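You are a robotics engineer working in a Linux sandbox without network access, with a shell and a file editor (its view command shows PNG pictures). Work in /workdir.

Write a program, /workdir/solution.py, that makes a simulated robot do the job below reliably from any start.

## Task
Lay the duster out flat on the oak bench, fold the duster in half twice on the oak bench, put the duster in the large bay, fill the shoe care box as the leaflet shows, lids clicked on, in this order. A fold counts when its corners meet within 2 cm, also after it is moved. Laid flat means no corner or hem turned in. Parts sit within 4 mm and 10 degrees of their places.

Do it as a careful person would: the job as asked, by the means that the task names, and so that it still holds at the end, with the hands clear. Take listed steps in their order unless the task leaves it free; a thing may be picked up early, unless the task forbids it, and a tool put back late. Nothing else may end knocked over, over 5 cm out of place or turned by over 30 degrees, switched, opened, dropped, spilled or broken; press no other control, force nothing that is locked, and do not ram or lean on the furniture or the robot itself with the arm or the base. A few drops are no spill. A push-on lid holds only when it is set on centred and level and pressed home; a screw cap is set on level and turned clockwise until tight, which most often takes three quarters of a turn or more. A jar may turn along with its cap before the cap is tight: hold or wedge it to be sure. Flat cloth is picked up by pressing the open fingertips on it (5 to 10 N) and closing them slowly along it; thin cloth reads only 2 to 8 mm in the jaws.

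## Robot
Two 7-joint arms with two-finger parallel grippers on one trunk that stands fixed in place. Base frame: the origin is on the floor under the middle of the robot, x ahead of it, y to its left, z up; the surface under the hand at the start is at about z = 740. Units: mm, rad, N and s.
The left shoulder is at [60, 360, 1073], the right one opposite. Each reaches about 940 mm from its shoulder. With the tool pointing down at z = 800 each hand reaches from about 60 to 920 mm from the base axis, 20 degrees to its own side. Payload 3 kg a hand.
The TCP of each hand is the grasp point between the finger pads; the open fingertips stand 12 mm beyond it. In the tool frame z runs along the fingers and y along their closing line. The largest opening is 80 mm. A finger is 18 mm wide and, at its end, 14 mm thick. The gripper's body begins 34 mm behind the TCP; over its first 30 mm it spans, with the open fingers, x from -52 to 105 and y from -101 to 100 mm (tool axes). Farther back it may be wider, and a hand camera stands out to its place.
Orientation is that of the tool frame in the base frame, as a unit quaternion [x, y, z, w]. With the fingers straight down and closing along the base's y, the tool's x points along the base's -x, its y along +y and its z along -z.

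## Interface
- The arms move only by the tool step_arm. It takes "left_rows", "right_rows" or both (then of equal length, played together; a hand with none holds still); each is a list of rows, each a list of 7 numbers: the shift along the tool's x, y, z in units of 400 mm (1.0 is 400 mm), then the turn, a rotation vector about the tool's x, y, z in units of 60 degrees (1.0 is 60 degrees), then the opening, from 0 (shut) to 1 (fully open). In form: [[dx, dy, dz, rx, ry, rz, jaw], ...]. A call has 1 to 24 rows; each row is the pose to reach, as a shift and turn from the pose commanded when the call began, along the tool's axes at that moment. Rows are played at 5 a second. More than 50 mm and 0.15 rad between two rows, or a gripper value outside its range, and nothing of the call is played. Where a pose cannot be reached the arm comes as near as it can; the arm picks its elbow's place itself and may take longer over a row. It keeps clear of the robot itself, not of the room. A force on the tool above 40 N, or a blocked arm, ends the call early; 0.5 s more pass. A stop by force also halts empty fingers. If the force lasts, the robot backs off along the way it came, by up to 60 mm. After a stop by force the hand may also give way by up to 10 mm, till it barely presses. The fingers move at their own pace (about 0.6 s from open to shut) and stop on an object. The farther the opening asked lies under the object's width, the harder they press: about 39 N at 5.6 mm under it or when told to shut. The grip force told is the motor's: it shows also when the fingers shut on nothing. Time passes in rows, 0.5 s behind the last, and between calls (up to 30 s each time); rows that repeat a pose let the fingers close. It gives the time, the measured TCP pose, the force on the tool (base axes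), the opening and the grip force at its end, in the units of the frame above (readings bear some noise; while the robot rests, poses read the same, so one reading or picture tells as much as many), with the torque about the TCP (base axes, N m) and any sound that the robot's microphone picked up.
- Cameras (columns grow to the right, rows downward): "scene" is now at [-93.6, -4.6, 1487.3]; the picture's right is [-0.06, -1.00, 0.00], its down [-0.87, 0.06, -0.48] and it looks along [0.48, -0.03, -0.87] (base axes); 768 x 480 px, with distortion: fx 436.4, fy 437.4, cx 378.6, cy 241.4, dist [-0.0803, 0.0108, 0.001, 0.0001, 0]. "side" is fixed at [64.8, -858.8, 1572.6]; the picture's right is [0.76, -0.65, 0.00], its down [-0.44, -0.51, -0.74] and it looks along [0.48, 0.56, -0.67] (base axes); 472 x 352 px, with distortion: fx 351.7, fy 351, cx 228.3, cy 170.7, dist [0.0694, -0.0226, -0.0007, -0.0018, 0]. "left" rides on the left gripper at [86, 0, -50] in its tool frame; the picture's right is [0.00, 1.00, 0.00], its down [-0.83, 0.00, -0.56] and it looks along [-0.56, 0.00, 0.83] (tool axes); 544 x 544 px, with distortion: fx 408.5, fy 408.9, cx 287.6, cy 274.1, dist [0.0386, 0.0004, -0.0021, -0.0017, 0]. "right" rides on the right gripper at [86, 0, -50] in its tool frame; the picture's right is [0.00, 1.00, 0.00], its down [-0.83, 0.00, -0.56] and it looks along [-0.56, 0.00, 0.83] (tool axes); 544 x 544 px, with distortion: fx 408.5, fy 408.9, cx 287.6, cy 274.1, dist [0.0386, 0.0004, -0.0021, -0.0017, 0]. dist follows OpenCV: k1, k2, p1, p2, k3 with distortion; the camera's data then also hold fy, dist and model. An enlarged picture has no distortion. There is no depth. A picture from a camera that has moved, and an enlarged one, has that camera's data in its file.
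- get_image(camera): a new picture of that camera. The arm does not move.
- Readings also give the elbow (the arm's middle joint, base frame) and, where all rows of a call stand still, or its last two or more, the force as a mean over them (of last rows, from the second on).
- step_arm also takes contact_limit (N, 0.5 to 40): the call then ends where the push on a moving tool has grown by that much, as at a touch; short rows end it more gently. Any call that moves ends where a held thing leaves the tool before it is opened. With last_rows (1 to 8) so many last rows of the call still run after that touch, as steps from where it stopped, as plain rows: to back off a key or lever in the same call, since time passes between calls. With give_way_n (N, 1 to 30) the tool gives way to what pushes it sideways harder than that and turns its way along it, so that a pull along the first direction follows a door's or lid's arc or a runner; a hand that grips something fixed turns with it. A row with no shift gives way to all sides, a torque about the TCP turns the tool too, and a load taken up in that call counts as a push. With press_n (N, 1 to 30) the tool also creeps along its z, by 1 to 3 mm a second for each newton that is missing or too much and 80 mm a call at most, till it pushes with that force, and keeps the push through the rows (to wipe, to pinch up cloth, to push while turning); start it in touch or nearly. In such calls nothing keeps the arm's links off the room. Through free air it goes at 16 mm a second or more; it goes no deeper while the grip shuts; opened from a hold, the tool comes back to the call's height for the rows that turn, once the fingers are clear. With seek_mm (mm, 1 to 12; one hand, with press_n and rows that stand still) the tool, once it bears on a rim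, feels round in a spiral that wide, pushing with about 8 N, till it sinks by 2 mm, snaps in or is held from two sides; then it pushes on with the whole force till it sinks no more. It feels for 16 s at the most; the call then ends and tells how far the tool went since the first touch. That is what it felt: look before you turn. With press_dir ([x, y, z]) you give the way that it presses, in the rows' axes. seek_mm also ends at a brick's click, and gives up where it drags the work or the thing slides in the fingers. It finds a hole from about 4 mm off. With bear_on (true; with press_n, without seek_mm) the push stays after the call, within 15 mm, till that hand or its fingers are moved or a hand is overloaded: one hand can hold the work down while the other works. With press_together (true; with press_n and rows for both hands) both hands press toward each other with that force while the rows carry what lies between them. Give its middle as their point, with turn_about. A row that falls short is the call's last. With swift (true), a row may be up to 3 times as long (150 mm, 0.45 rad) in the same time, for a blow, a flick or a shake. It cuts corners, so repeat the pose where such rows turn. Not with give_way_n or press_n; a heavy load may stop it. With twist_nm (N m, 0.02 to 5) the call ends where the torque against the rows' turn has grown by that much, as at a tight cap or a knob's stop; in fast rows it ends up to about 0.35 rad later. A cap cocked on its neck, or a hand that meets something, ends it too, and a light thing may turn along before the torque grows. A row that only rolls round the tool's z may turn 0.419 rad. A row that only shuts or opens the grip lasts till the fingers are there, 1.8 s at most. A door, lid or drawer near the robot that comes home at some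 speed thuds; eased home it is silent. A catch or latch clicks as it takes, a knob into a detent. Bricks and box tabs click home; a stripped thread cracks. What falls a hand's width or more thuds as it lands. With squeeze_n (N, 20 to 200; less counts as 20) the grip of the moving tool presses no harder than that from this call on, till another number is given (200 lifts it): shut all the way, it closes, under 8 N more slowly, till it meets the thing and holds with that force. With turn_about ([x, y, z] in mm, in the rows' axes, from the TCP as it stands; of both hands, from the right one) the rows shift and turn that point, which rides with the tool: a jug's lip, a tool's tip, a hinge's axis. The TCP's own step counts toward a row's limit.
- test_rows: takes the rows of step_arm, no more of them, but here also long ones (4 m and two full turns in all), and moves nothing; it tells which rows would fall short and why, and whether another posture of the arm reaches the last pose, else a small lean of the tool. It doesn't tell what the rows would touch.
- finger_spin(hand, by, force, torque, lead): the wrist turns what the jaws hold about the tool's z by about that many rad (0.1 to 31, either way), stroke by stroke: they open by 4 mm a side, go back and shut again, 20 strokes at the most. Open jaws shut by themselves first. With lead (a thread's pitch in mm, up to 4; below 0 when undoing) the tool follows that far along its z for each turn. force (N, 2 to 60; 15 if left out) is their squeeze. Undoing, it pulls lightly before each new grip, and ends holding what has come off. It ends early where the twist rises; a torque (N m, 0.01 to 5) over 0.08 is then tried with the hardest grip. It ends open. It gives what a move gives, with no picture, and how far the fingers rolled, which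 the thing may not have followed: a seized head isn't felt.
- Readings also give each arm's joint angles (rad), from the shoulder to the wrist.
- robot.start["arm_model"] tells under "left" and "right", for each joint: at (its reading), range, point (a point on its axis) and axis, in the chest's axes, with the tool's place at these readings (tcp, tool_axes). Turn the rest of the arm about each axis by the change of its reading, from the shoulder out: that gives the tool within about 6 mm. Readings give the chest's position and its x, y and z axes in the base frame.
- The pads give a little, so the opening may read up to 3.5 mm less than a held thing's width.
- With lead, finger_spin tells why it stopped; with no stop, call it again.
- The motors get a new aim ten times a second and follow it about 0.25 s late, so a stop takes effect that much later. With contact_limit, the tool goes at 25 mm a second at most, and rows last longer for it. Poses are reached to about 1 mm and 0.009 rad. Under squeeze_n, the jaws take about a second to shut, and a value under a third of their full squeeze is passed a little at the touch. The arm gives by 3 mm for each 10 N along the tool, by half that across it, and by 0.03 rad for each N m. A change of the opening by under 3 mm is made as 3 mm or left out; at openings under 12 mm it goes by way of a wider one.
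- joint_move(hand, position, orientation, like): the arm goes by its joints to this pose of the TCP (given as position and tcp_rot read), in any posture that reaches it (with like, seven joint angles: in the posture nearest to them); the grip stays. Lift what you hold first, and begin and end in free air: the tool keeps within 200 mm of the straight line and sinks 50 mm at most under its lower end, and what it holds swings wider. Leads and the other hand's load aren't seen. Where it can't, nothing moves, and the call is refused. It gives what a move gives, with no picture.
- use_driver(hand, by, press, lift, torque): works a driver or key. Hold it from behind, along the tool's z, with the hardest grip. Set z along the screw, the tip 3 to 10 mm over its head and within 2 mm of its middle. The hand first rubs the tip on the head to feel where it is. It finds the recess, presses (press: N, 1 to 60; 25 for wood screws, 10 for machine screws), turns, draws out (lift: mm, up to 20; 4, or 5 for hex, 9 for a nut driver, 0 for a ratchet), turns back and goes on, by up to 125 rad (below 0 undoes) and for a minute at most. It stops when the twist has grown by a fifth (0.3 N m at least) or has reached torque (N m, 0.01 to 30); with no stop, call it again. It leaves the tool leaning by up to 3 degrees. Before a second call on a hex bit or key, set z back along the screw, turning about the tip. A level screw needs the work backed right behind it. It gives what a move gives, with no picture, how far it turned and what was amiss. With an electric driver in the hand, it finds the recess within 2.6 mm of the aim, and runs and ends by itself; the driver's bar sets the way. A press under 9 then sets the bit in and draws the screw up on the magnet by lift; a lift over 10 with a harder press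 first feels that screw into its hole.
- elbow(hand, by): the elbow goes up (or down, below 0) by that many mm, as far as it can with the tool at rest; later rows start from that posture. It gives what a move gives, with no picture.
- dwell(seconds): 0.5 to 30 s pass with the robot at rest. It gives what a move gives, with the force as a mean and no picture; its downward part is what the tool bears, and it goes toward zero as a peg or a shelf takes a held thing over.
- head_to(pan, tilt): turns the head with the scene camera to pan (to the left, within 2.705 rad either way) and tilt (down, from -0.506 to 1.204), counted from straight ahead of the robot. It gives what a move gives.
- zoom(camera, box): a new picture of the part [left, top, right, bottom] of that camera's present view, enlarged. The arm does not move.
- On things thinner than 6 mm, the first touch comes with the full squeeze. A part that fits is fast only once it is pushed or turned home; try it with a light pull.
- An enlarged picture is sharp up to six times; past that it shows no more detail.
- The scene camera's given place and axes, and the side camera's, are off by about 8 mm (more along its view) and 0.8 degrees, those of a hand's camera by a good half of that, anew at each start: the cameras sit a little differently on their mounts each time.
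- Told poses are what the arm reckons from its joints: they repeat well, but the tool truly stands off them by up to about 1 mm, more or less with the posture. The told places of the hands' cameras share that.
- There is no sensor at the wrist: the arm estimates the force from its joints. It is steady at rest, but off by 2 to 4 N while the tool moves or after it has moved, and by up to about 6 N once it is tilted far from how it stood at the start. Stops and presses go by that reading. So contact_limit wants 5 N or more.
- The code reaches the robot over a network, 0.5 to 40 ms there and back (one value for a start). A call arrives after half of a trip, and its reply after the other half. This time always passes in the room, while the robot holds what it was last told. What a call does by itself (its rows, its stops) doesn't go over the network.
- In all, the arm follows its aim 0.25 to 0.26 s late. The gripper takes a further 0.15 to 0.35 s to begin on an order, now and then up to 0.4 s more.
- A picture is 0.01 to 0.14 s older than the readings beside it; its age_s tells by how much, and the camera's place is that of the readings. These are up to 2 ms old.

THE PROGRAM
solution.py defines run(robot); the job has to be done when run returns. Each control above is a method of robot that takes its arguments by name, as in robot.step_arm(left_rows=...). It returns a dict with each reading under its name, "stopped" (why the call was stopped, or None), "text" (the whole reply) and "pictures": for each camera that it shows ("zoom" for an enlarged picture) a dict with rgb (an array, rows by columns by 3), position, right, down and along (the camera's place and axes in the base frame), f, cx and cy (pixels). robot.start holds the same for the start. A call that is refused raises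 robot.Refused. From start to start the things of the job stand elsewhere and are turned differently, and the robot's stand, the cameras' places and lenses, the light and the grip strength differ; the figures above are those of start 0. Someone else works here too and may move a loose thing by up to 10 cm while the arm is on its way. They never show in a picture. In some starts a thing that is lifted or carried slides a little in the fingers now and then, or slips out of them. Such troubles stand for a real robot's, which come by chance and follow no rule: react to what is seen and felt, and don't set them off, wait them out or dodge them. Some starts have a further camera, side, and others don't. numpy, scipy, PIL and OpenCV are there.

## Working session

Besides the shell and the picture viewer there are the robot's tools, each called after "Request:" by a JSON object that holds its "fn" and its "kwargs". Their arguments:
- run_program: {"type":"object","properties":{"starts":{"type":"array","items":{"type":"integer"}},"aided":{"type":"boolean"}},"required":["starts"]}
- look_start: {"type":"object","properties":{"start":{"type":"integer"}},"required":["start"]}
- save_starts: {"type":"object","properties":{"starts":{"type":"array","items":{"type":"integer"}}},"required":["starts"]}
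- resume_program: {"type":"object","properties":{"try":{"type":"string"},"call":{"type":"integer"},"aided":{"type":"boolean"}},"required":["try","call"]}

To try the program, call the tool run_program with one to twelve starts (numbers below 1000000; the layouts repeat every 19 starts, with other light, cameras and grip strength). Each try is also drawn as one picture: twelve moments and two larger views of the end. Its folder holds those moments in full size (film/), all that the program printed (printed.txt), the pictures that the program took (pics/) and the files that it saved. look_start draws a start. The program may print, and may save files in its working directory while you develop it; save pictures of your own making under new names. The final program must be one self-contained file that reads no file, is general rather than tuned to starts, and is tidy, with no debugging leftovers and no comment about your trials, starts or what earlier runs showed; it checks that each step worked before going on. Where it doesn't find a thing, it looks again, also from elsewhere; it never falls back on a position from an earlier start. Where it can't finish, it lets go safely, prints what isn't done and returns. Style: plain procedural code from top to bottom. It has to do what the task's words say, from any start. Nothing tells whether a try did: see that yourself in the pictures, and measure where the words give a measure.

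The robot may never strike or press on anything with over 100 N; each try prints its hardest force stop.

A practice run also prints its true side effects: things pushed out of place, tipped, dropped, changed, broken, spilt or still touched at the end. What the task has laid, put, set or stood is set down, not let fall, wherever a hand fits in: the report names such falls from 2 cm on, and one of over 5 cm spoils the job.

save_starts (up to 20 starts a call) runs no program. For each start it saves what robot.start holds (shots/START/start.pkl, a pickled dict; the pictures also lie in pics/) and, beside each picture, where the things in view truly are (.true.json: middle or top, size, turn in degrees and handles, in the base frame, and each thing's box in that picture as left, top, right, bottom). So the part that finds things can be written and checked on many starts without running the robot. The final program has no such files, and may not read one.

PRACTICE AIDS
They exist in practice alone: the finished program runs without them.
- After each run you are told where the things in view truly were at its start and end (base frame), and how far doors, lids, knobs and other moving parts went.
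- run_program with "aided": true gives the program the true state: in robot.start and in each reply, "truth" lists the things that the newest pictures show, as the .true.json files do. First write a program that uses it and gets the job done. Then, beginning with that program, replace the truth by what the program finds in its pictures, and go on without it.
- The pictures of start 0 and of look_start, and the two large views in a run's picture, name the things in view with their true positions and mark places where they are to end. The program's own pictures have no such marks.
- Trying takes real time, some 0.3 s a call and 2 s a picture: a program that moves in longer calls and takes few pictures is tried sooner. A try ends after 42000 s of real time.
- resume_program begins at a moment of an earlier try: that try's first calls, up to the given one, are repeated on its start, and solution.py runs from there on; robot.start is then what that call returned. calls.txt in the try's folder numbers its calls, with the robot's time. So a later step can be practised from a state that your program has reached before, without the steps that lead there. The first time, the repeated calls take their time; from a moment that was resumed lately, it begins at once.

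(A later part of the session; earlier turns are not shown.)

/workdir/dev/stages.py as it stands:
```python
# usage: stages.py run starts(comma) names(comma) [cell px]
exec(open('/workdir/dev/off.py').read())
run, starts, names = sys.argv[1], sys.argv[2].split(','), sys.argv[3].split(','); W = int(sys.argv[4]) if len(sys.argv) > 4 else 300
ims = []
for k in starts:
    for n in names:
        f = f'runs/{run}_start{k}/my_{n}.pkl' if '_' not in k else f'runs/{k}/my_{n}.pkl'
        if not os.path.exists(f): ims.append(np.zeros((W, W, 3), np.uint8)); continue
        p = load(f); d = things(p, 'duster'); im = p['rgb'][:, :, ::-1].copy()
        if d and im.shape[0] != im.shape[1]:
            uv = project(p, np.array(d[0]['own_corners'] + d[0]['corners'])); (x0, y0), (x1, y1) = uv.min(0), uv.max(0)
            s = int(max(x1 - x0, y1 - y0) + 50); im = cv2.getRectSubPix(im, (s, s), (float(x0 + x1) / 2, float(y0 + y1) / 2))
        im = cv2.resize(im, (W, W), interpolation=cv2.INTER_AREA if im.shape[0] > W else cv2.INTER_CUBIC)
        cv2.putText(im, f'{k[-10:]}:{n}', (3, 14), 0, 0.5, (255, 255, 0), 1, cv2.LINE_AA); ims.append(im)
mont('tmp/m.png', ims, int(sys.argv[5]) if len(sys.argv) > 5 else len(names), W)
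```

View /workdir/tmp/m.png

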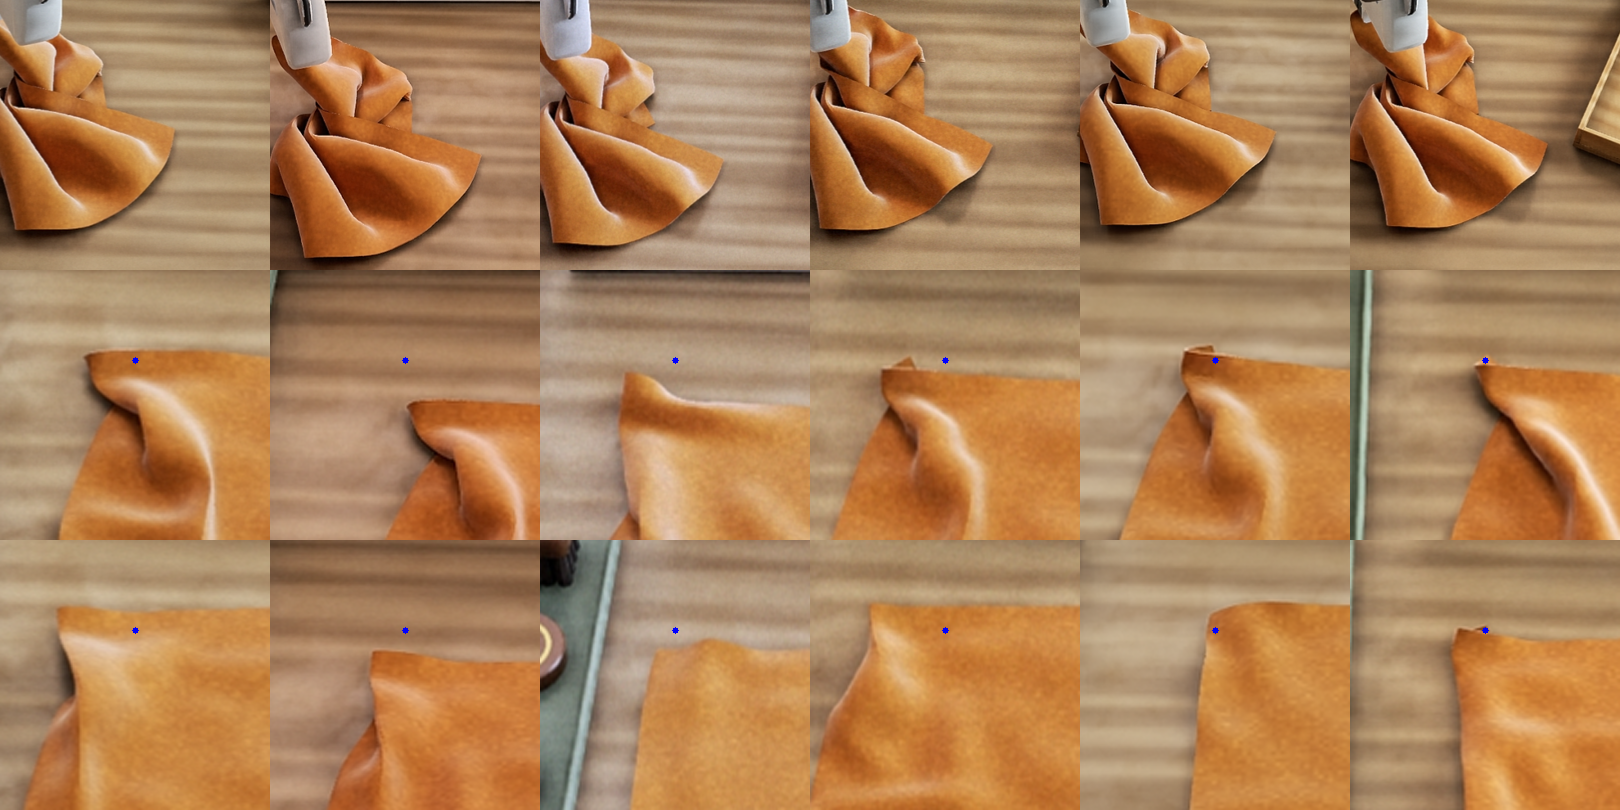

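View /workdir/tmp/m2.png

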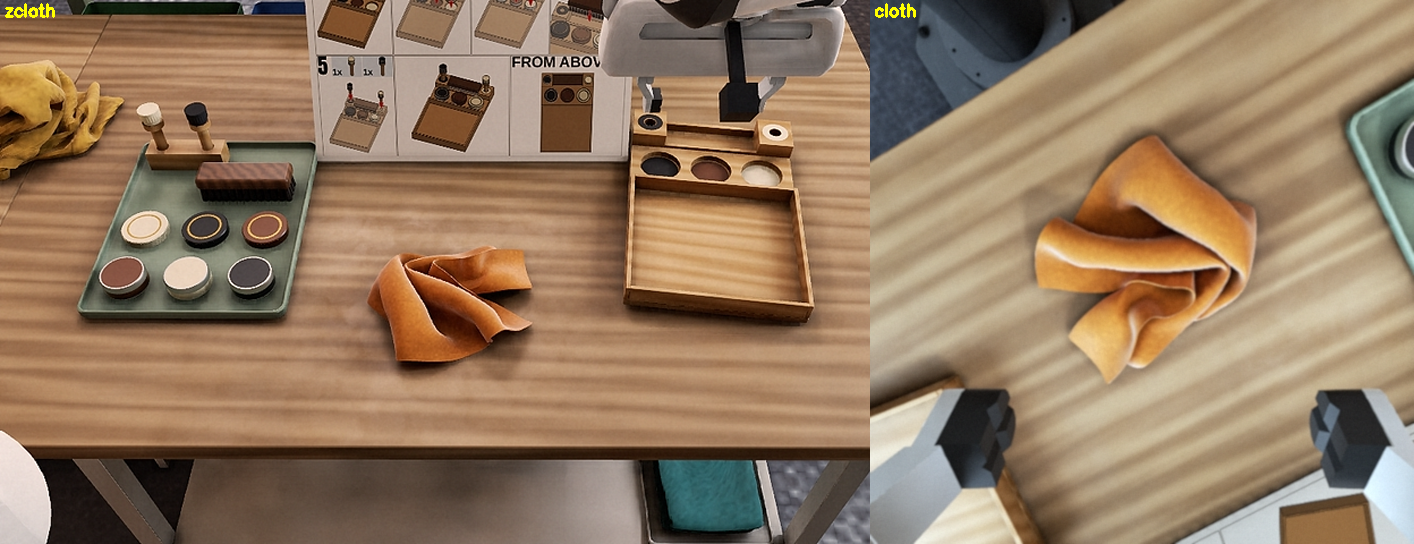

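```bash
cd /workdir && for k in 2 6 9 15; do echo "== $k"; grep -E "CLOTH [hijkm] |pushpinch" runs/024_start$k/log.txt | cut -c1-120; done; python3 dev/stages.py 024 2,6,9,15 j1,k,m1 330 6
```

```text
== 2
48|88 CLOTH h [[686,-41,802],[674,2,788],[644,-23,789],[647,-28,805]] 0.10 938.0
53|96 CLOTH i [[560,-38,741],[558,-5,744],[556,-18,746],[525,-15,744]] 0.27 766.0
56|106 pushpinch right [473.6,31.3,755.9] F [-3.8,-0.30,7.5] open 4.2 10.3
57|106 CLOTH j [[568,-40,741],[578,-7,745],[575,-20,747],[544,-17,744]] 0.23 768.0
60|108 CLOTH k [[483,-47,810],[476,-8,785],[483,-33,802],[473,-33,802]] 0.11 920.0
66|118 CLOTH m [[697,-214,756],[659,-187,753],[695,-211,755],[683,-207,762]] 0.27 775.0
== 6
48|94 CLOTH h [[561,-54,796],[562,-30,774],[561,-31,771],[545,-39,795]] 0.08 930.0
53|102 CLOTH i [[460,-60,742],[476,-40,743],[476,-41,742],[426,-44,751]] 0.27 766.0
56|112 pushpinch right [367.2,15.6,755.8] F [-3.2,-0.80,6.4] open 3.8 6.0
57|112 CLOTH j [[466,-62,743],[487,-43,743],[487,-44,742],[437,-46,751]] 0.25 768.0
60|115 CLOTH k [[343,-54,784],[352,-37,759],[333,-37,755],[323,-38,782]] 0.09 919.0
66|126 CLOTH m [[579,-296,749],[570,-266,752],[577,-269,750],[553,-312,749]] 0.25 784.0
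== 9
48|92 CLOTH h [[603,-41,796],[594,-23,779],[587,-27,776],[590,-36,806]] 0.07 939.0
53|101 CLOTH i [[511,-39,749],[525,-23,743],[524,-29,744],[481,-31,744]] 0.26 770.0
56|117 pushpinch right [417.6,29.6,755.4] F [-2.6,-2.5,8.5] open 4.5 41.8
57|117 CLOTH j [[517,-39,750],[533,-24,743],[532,-30,743],[490,-31,744]] 0.22 776.0
60|119 CLOTH k [[417,-40,797],[413,-21,775],[379,-32,764],[374,-30,781]] 0.08 914.0
66|132 CLOTH m [[638,-253,773],[633,-226,764],[654,-239,762],[623,-253,749]] 0.26 778.0
== 15
48|87 CLOTH h [[702,-39,794],[697,13,774],[679,9,772],[699,-30,812]] 0.09 936.0
53|95 CLOTH i [[610,-40,741],[625,9,742],[616,4,741],[556,-33,749]] 0.29 772.0
56|106 pushpinch right [520.4,26.5,756.3] F [-0.30,0.10,7.2] open 4.2 11.4
57|106 CLOTH j [[608,-44,741],[630,5,743],[622,1,741],[558,-35,749]] 0.24 772.0
60|108 CLOTH k [[504,-42,799],[514,-4,777],[504,-10,776],[504,-30,776]] 0.09 924.0
66|118 CLOTH m [[684,-219,752],[657,-195,756],[666,-202,755],[688,-212,762]] 0.26 786.0
```

View /workdir/tmp/m.png

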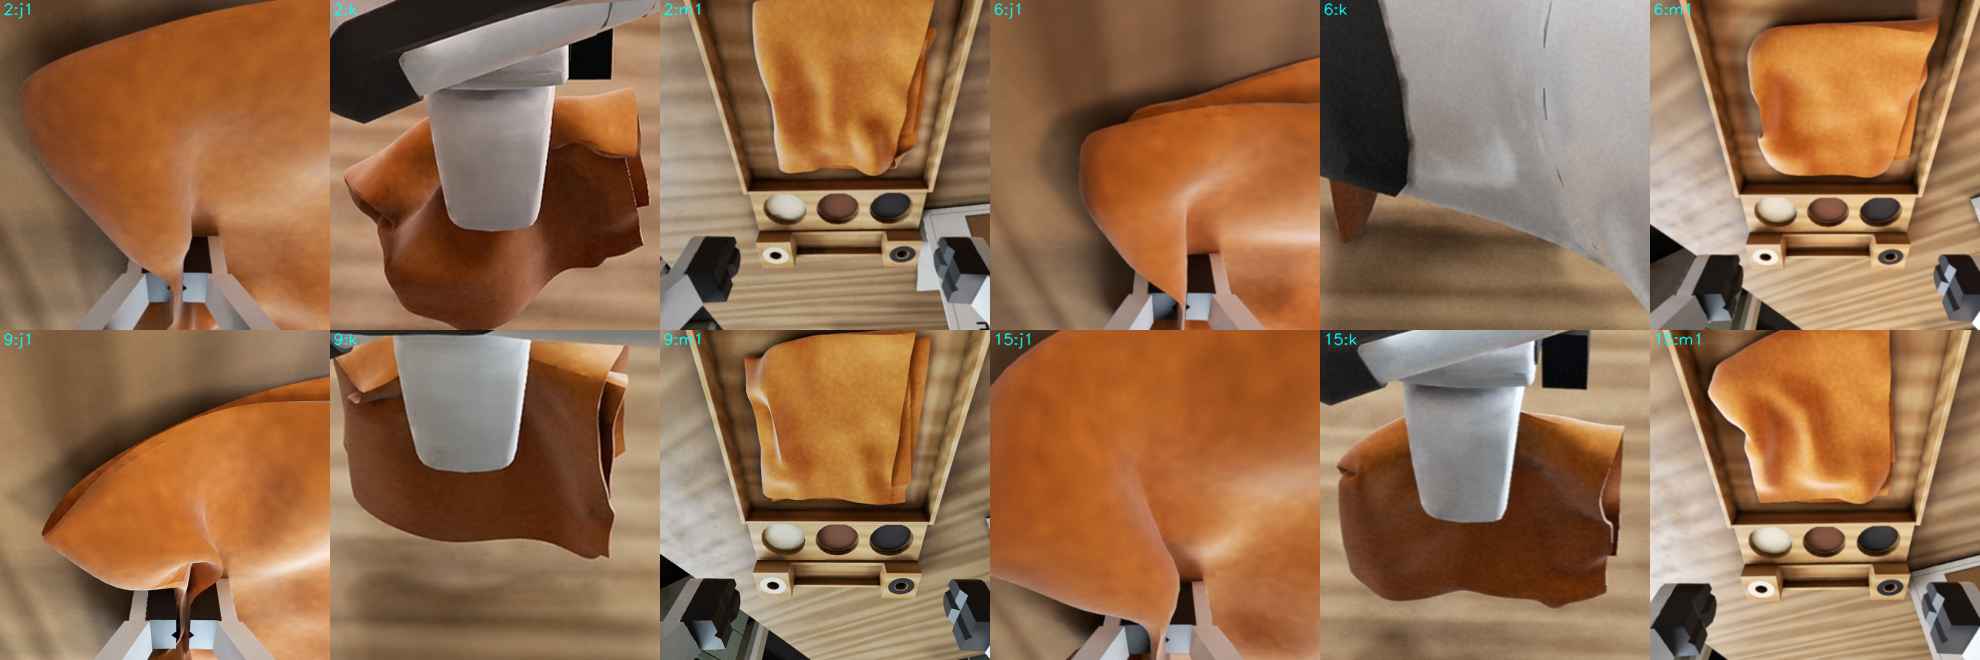

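```bash
cd /workdir && ls && ls src dev && wc -l src/* dev/*.py
```

```text
__pycache__
dev
pics
runs
shots
solution.py
src
start0
tmp
dev:
base.py
build.sh
cl.py
cl2.py
e1.py
e10.py
e2.py
e3.py
e4.py
e5.py
e6.py
e7.py
e8.py
e9.py
hook.py
lib.py
mock.py
mont.py
off.py
q.py
queue.json
see.py
stages.py
sum.py
x1.py
x2.py
x3.py
x4.py
x5.py
xc.py

src:
a_core.py
b_see.py
c_find.py
e_parts.py
   176 src/a_core.py
   132 src/b_see.py
   207 src/c_find.py
   130 src/e_parts.py
   160 dev/base.py
    51 dev/cl.py
    53 dev/cl2.py
    21 dev/e1.py
    22 dev/e10.py
    36 dev/e2.py
    20 dev/e3.py
    60 dev/e4.py
    75 dev/e5.py
    20 dev/e6.py
    52 dev/e7.py
    29 dev/e8.py
    41 dev/e9.py
    49 dev/hook.py
   114 dev/lib.py
    43 dev/mock.py
    15 dev/mont.py
    28 dev/off.py
    18 dev/q.py
    81 dev/see.py
    15 dev/stages.py
    12 dev/sum.py
     7 dev/x1.py
    14 dev/x2.py
    41 dev/x3.py
    26 dev/x4.py
    32 dev/x5.py
   133 dev/xc.py
  1913 total
```

```bash
cd /workdir && cat src/a_core.py && cat dev/xc.py && cat dev/hook.py
```

```text
"""Folds the duster, lays it in the shoe care box and fills the box as its leaflet shows.

Lengths are in mm in the robot's base frame, angles in degrees. A thing's pose is (x, y, z, yaw).
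A hand's heading is the way it faces: its camera is behind, and its fingers close across that way.
"""
from types import SimpleNamespace

import cv2
import numpy as np
from scipy import ndimage
from scipy.optimize import least_squares
from scipy.spatial.transform import Rotation as Rot

BENCH = 740.0
HANDS = ('left', 'right')
SIDE = {'left': 1, 'right': -1}
SHOULDER = {'left': np.array([60.0, 360.0, 1073.0]), 'right': np.array([60.0, -360.0, 1073.0])}
DOWN = Rot.from_quat([0, 1, 0, 0])
UP = np.array([0.0, 0.0, 1.0])
COLOURS = ('black', 'brown', 'cream')

now = SimpleNamespace()  # the robot, its last readings and what has been found so far


class Stuck(Exception):
    """A step that could not be done."""


# ---------------------------------------------------------------- geometry

def unit(degrees):
    return np.array([np.cos(np.radians(degrees)), np.sin(np.radians(degrees)), 0.0])


def bearing(v):
    return float(np.degrees(np.arctan2(v[1], v[0])))


def wrap(degrees, centre=0.0, span=360.0):
    return (degrees - centre + span / 2) % span - span / 2 + centre


def at(p, z):
    return np.array([p[0], p[1], z], float)


def apart(p, q):
    """Distance as seen from above."""
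    return float(np.hypot(p[0] - q[0], p[1] - q[1]))


def facing(heading, pitch=0.0):
    """Tool pointing down; a positive pitch swings the fingers forward."""
    return Rot.from_euler('ZY', [heading, -pitch], degrees=True) * DOWN


def placed(points, poses, shift=1):
    """Points of a thing's own frame in the base frame, for one pose or many."""
    poses = np.asarray(poses, float)[..., None, :]
    c, s = np.cos(np.radians(poses[..., 3])), np.sin(np.radians(poses[..., 3]))
    x, y, z = np.atleast_2d(np.asarray(points, float)).T
    return np.stack([c * x - s * y, s * x + c * y, z + 0 * c], -1) + shift * poses[..., :3]


def grid(pose, reach, steps):
    axes = [c + np.arange(-round(r / s), round(r / s) + 1) * s for c, r, s in zip(pose, reach, steps)]
    return np.stack(np.meshgrid(*axes, indexing='ij'), -1)


# ---------------------------------------------------------------- moving

def position(hand):
    return np.array(now.reading[hand + '_position'], float)


def rotation(hand):
    return Rot.from_quat(now.reading[hand + '_tcp_rot'])


def opening(hand):
    return now.reading[hand + '_opening']


def split(hand, turn):
    """A tool's rotation as its lean and its heading, the heading counted within the wrist's range."""
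    turn = turn * DOWN.inv()
    x, y, z, w = turn.as_quat()
    heading = np.radians(wrap(np.degrees(2 * np.arctan2(z, w)), -50 * SIDE[hand]))
    return np.r_[(turn * Rot.from_rotvec(-heading * UP)).as_rotvec()[:2], heading]


def joined(v):
    return Rot.from_rotvec([v[0], v[1], 0]) * Rot.from_rotvec(v[2] * UP) * DOWN


def play(paths, **options):
    """Plays each hand's list of (position, rotation, opening); tells whether all of it was played."""
    for i in range(0, len(next(iter(paths.values()))), 24):
        rows = {}
        for hand, path in paths.items():
            back = rotation(hand).inv()
            rows[hand + '_rows'] = [
                [*(back.apply(p - position(hand)) / 400).tolist(),
                 *((back * turn).as_rotvec() / np.radians(60)).tolist(), float(np.clip(jaw / 80, 0, 1))]
                for p, turn, jaw in path[i:i + 24]]
        now.reading = now.robot.step_arm(**rows, **options)
        whole = not now.reading['stopped'] and 'out of reach' not in now.reading['text']
        for hand, path in paths.items():
            p, turn, jaw = path[i:i + 24][-1]
            now.aim[hand] = (p, turn, jaw) if whole else (position(hand), rotation(hand), jaw)
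        if not whole:
            return False
    return True


def go(ways, step=45.0, **options):
    """Takes hands together through waypoints (position, rotation, opening); None keeps what was before."""
    paths = {hand: [] for hand in ways}
    last = {hand: now.aim[hand] for hand in ways}
    begin = {hand: (position(hand), split(hand, rotation(hand))) for hand in ways}
    for stage in zip(*ways.values()):
        last = {hand: tuple(old if new is None else new for old, new in zip(last[hand], point))
                for hand, point in zip(ways, stage)}
        end = {hand: (np.array(last[hand][0], float), split(hand, last[hand][1])) for hand in ways}
        rows = max(int(max(np.linalg.norm(end[hand][0] - begin[hand][0]) / step,
                           np.linalg.norm(end[hand][1] - begin[hand][1]) / 0.14)) + 1 for hand in ways)
        for hand in ways:
            for t in np.arange(1, rows + 1) / rows:
                p, v = (a + (b - a) * t for a, b in zip(begin[hand], end[hand]))
                paths[hand].append((p, joined(v), last[hand][2]))
        begin = end
    return play(paths, **options)


def move(hand, p=None, turn=None, jaw=None, **options):
    return go({hand: [(p, turn, jaw)]}, **options)


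def travel(ways, step=45.0):
    """A move that has to arrive; an arm that falls short tries again in another posture."""
    if go(ways, step):
        return
    if now.reading['stopped']:
        raise Stuck('a move was stopped: ' + str(now.reading['stopped']))
    for hand, way in ways.items():
        p, turn, jaw = (next((point[i] for point in way[::-1] if point[i] is not None), None) for i in range(3))
        if not move(hand, p, turn, jaw):
            raise Stuck('the %s hand does not get where it should' % hand)


def settle(hand, p=None, turn=None):
    """Brings a hand exactly onto a pose that it is near."""
    for _ in range(3):
        p, turn = (old if new is None else new for old, new in zip(now.aim[hand], (p, turn)))
        if np.linalg.norm(position(hand) - p) < 0.25 and (rotation(hand).inv() * turn).magnitude() < 0.003:
            return
        move(hand, p, turn)


def set_jaws(hand, jaw):
    p, turn = position(hand), rotation(hand)
    return play({hand: [(p, turn, jaw)] * 2}, squeeze_n=60)


def leaned(hand, p, turn):
    """The rotation, tipped as far as the arm needs it very near its shoulder or very far from it."""
    way = at(np.subtract(p, SHOULDER[hand]), 0)
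    r = np.linalg.norm(way)
    tip = np.arcsin(np.clip((380 - r) / 210, 0, 0.57)) - np.arcsin(np.clip((r - 770) / 210, 0, 0.5))
    return Rot.from_rotvec(np.cross(UP, way / r) * tip) * turn


def park(*hands):
    """Lifts hands and draws them aside, out of the head camera's view of the bench."""
    travel({hand: [(at(position(hand), max(position(hand)[2], BENCH + 150)), None, None),
                   ([520, 380 * SIDE[hand], BENCH + 340], facing(0), None)] for hand in hands})


def start_here(robot):
    _begin(robot)
    for hand in HANDS:
        r = robot.start
        now.aim[hand] = (position(hand), rotation(hand), 0 if r[hand + '_gripper_force'] > 10 else min(80, r[hand + '_opening']))
def keep(name, pic):
    d = {k: v for k, v in pic.items() if isinstance(k, str)}; d['truth'] = _dev.truth
    pickle.dump(d, open(f'my_{name}.pkl', 'wb')); cv2.imwrite(f'my_{name}.png', pic['rgb'][:, :, ::-1])
def corners(name=None, radius=200):
    if not hasattr(now, 'view'):
        now.view = picture('scene'); d = true_things('duster')
        now.focus = d[0]['centre'] if d else [500, 0, 740]
    if name: keep(name, close_up(now.focus, radius))
    d = true_things('duster') if name else []
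    for cam in ('scene', 'side', 'left', 'right'):
        if d: break
        try: picture(cam)
        except Exception: continue
        d = true_things('duster')
    c = np.array(d[0]['own_corners']); now.focus = d[0]['centre']
    note('CLOTH', name, c.astype(int), d[0]['lies_open'], d[0]['top_z'])
    return c
def both(f, hands=HANDS, **kw): return go({h: f(h) for h in hands}, **kw)
def still(n, hands=HANDS, jaw=None, **kw):
    return play({h: [(position(h), rotation(h), now.aim[h][2] if jaw is None else jaw)] * n for h in hands}, **kw)
def status(tag, hands=HANDS):
    for h in hands: note(tag, h, position(h), 'F', now.reading[h + '_contact_force'], 'open', opening(h), now.reading[h + '_gripper_force'])
LAY = []
for B, bx, by, byaw, tr in [((645,-62),550,-412,-96,377),((745,-162),608,-490,-82,352),((745,38),679,-268,-98,355),((745,-62),629,-370,-105,354),((695,-12),599,-350,-97,331),((695,38),602,-311,-97,344),((645,-12),535,-346,-121,357),((645,-62),522,-345,-117,367),((645,-62),505,-391,-102,358),((695,38),609,-296,-121,366),((695,38),615,-304,-112,353),((645,-112),534,-382,-117,355),((645,-162),515,-475,-115,351),((695,-62),607,-409,-86,343),((645,-62),560,-389,-91,361),((795,-12),664,-274,-112,365),((645,-62),519,-372,-97,347),((695,-12),593,-347,-99,340),((695,38),563,-268,-100,375)]:
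    a = np.radians(byaw + 90)
    LAY.append((B[0], B[1], by + 160 * abs(np.sin(a)) + 105 * np.cos(a), B[1] + tr - 120, bx, by, byaw))
def order(c):
    """near-left, far-left, far-right, near-right"""
    m = c.mean(0); return [int(np.argmax((c - m) @ unit(a))) for a in (135, 45, -45, -135)]
def flat(v): v = at(v, 0); return v / np.linalg.norm(v)
def pinch(where, hands, w=40., z=756, c=None, press=7):
    hands = list(hands)
    for k in range(3):
        c = corners() if k or c is None else c
        t = {h: where(c, h, 3 * k) for h in hands}
        go({h: [(at(p, 815), R, w), (at(p, z), R, w)] for h, (p, R) in t.items()})
        play({h: [(position(h), rotation(h), w)] * 3 + [(position(h), rotation(h), 0)] for h in t}, press_n=press, squeeze_n=60)
        status('pinch%d' % k, t)
        hands = [h for h in t if not 0.6 < opening(h) < 14]
        if not hands: return
        play({h: [(position(h) + dz * UP, rotation(h), w) for dz in (3, 3, 3, 30, 60)] for h in hands})
    raise Stuck('no pinch')
def release(hands, u, wipe, z, w=36):
    play({h: [(position(h), rotation(h), w)] * 2 + [(at(position(h) + u * wipe * j / 5, z), rotation(h), w) for j in (1, 2, 3, 4, 5) if wipe]
          + [(at(position(h) + u * wipe, z + dz), rotation(h), w) for dz in (20, 60, 100)] for h in hands})
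def back(p, turn): return Rot.from_rotvec([0, np.arcsin(np.clip((380 - p[0]) / 210, 0, 0.65)), 0]) * turn
def lay(yaw, span, zr=762):
    cy, edge, xf = now.cy, now.edge, now.xf
    up = {h: position(h) + 120 * UP for h in HANDS}; x0 = edge + 130
    both(lambda h: [(up[h], None, None), ([x0, cy + SIDE[h] * (span / 2 - 35), 1095], facing(yaw[h]), None), ([x0, cy + SIDE[h] * (span / 2 - 20), 1095], None, None)], step=38)
    both(lambda h: [([x0, cy + SIDE[h] * (span / 2 + 18), 1095], None, None)], step=10, contact_limit=7)
    hw = (position('left')[1] - position('right')[1]) / 2 - 3
    note('span', span, 2 * hw + 6, [opening(h) for h in HANDS], [now.reading[h + '_contact_force'] for h in HANDS])
    way = [(edge - 25, 1095), (edge - 25, 985), (edge + 30, 900), (edge + 110, 830), (xf - 60, 795), (xf, zr)]
    both(lambda h: [(p, back(p, facing(yaw[h])), None) for x, z in way for p in [[x, cy + SIDE[h] * hw, z]]], step=32)
    status('laid'); release(HANDS, unit(0), 0, zr)
def arc(T, R, peak=105., z1=763., n=16):
    paths = {h: [] for h in T}
    for h in T:
        for t in np.linspace(0, 1, n + 1)[1:]:
            p = position(h) + (T[h] - position(h)) * t; p[2] = 755 + (z1 - 755) * t + peak * max(0, np.sin(np.pi * t)) ** 0.9
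            paths[h].append((p, R[h], 0))
    play(paths); note('folded', [opening(h) for h in T])
def clear(hands=HANDS):
    both(lambda h: [(p, leaned(h, p, rotation(h)), None) for p in [[now.xf - 100, now.cy + SIDE[h] * 340, 960]]], hands)
def layout(robot):
    start_here(robot)
    Bx, By, yb, yt, bx, by, byaw = LAY[startno() % 19]
    now.cy = float(np.clip(40, yb + 165, yt - 180)) if yt - yb > 345 else yt - 177
    now.edge, now.xf, now.box = Bx - 395, Bx - 90, np.array([bx, by, BENCH, byaw + 90.])
def spread(robot):
    layout(robot); _dev.truth = robot.start['truth']['things'] if isinstance(robot.start['truth'], dict) else robot.start['truth']
    c = np.array(true_things('duster')[0]['own_corners'])
    now.reading = robot.head_to(pan=0.0, tilt=0.9); park(*HANDS); corners()
    move('left', at(c[0], 900), facing(-127))
    pinch(lambda c, h, e: (c[0] - (11 + e) * unit(-37), facing(-127)), ['left'], w=40, c=c)
    go({'left': [(position('left') + 70 * UP, None, None), (at(c[3] + [130, 170, 0], 850), facing(-70), None)]}, step=35)
    c = corners('a'); move('right', at(c[3], 900), facing(8))
    pinch(lambda c, h, e: (c[3] - (11 + e) * unit(-82), facing(8)), ['right'], c=c)
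    lay({'left': -45, 'right': 45}, 255); clear()
    now.focus = [now.xf - 130, now.cy, 740]
    return corners('b', 230)
def relay(c, d):
    k = order(c); I = {'left': k[1], 'right': k[2]}
    def where(c, h, e):
        s = flat(c[I['left']] - c[I['right']]); u = unit(bearing(s) - 90)
        return c[I[h]] - (11 + e) * u - SIDE[h] * d * s, facing(-90 * SIDE[h])
    both(lambda h: [(at(where(c, h, 0)[0], 880), facing(-90 * SIDE[h]), None)])
    pinch(where, HANDS, c=c)
    lay({'left': -90, 'right': 90}, 295 - 2 * d); clear()
    return corners('c', 230)
def spreads(c): 
    p = [(i, j) for i in range(4) for j in range(i)]
    return 'xy %.0f 3d %.0f' % (max(apart(c[i], c[j]) for i, j in p), max(np.linalg.norm(c[i] - c[j]) for i, j in p))
def trial(ways):
    rows = {}
    for h, way in ways.items():
        back = rotation(h).inv(); rows[h + '_rows'] = []
        p0, v0 = position(h), split(h, rotation(h))
        for p, turn in way:
            p, v = np.array(p, float), split(h, turn)
            for t in (1 / 3, 2 / 3, 1):
                rows[h + '_rows'].append([*(back.apply(p0 + (p - p0) * t - position(h)) / 400).tolist(), *((back * joined(v0 + (v - v0) * t)).as_rotvec() / np.radians(60)).tolist(), 0.5])
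            p0, v0 = p, v
    return now.robot.test_rows(**rows)['text']
def pair(c, phi, half, z, lean=0):
    return {h: (at(c, z) + SIDE[h] * half * unit(phi), facing(phi + 90 + 90 * SIDE[h], lean)) for h in HANDS}
def zipped(*poses): return {h: [p[h] for p in poses] for h in HANDS}
def code(t): return '.' if 'every row is in reach' in t else 'M' if 'other arm' in t else 'r'
def push_pinch(hand, p, R, u, w, z, n=6, lead=1, press=7):
    """closes with the inner finger (on the side of u) standing still"""
    go({hand: [(at(p, 815), R, w), (at(p, z), R, w)]})
    q = position(hand)
    play({hand: [(q, R, w)] * 3 + [(q + u * w / 2 * np.clip((j - lead) / n, 0, 1), R, w * max(0, 1 - j / n)) for j in range(1, n + lead + 1)]}, press_n=press, squeeze_n=60)
    status('pushpinch', [hand])
DRAPE = [(215, 902), (178, 874), (135, 850), (80, 815), (30, 782), (0, 764)]
def drape(end, phi, v, lean):
    half = apart(position('left'), position('right')) / 2
    up = {h: (at(position(h), 925), rotation(h)) for h in HANDS}; mid = (position('left') + position('right')) / 2
    phi0 = bearing(position('left') - position('right'))
    poses = [up] + [pair(mid + (end - DRAPE[0][0] * v - mid) * t, phi0 + (phi - phi0) * t, half, 925, lean * t) for t in ((.25, .5, .75, 1) if abs(phi - phi0) > 20 else (1,))]
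    go({h: [(*p[h], None) for p in poses] for h in HANDS}, step=35)
    yield
    go({h: [(*pair(end - d * v, phi, half, z, lean)[h], None) for d, z in DRAPE] for h in HANDS}, step=22)
    status('draped'); release(HANDS, v, 0, 764, 30)
    yield


import os, re, sys, time, json, pickle, traceback
_log = open('log.txt', 'w')
_t0 = time.time()
NAME = {'tin': 'polish tin', 'lid': 'polish lid', 'brush': 'shining brush', 'dauber': 'polish dauber'}
def _fmt(x):
    if isinstance(x, np.ndarray): x = x.tolist()
    if isinstance(x, (float, np.floating)): return ('%.2f' if abs(x) < 1 else '%.1f') % x
    if isinstance(x, (list, tuple)): return '[' + ','.join(_fmt(v) for v in x) + ']'
    return str(x)
def note(*a):
    _log.write('%d|%.0f ' % (_dev.calls, _dev.time) + ' '.join(_fmt(x) for x in a) + '\n'); _log.flush()
_dev = SimpleNamespace(calls=0, time=0, truth=[], pics=0)
def startno():
    m = re.search(r'start(\d+)', os.getcwd())
    return int(m.group(1)) if m else int(os.environ.get('MOCK', 0))
def true_things(name): return [x for x in _dev.truth if x['name'] == NAME.get(name, name)]
def truth(kind, near):
    t = true_things(kind)
    if not t: return ''
    t = min(t, key=lambda x: apart(x['centre'], near))
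    return 'true-est ' + _fmt([t['centre'][0] - near[0], t['centre'][1] - near[1], t['foot_top_z'][1] - near[2]]) + ' tilt %s' % t['tilt']
class _Wrap:
    def __init__(s, robot): s._r = robot; s.start = robot.start; s.Refused = robot.Refused
    def __getattr__(s, name):
        def call(**kw):
            r = getattr(s._r, name)(**kw); _dev.calls += 1; _dev.time = r.get('time', _dev.time)
            if r.get('pictures'):
                _dev.pics += 1
                t = r.get('truth'); _dev.truth = (t['things'] if isinstance(t, dict) else t) or []
            elif name != 'test_rows':
                extra = [l for l in r['text'].split('\n') if l and not l.startswith(('left_', 'right_', 'time', 'chest', 'head', 'left joints', 'right joints', 'stops so far')) and 'as much as was asked' not in l]
                if extra: note('  TEXT', ' / '.join(e[:230] for e in extra))
            return r
        return call
def _save():
    pickle.dump({k: v for k, v in vars(now).items() if k not in ('robot', 'view')}, open('state_%03d.pkl' % _dev.calls, 'wb'))
def _begin(robot):
    now.robot, now.reading = robot, robot.start
    now.aim = {hand: (position(hand), rotation(hand), 80) for hand in HANDS}
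    now.mount = {camera: np.zeros(6) for camera in ('left', 'right', 'scene')}
_run = globals().get('run')
def print(*a): note('PRINT', *a)
def run(robot):
    try: (globals().get('main') or _run)(_Wrap(robot))
    except Exception:
        note(traceback.format_exc())
    note('END real', time.time() - _t0)
```

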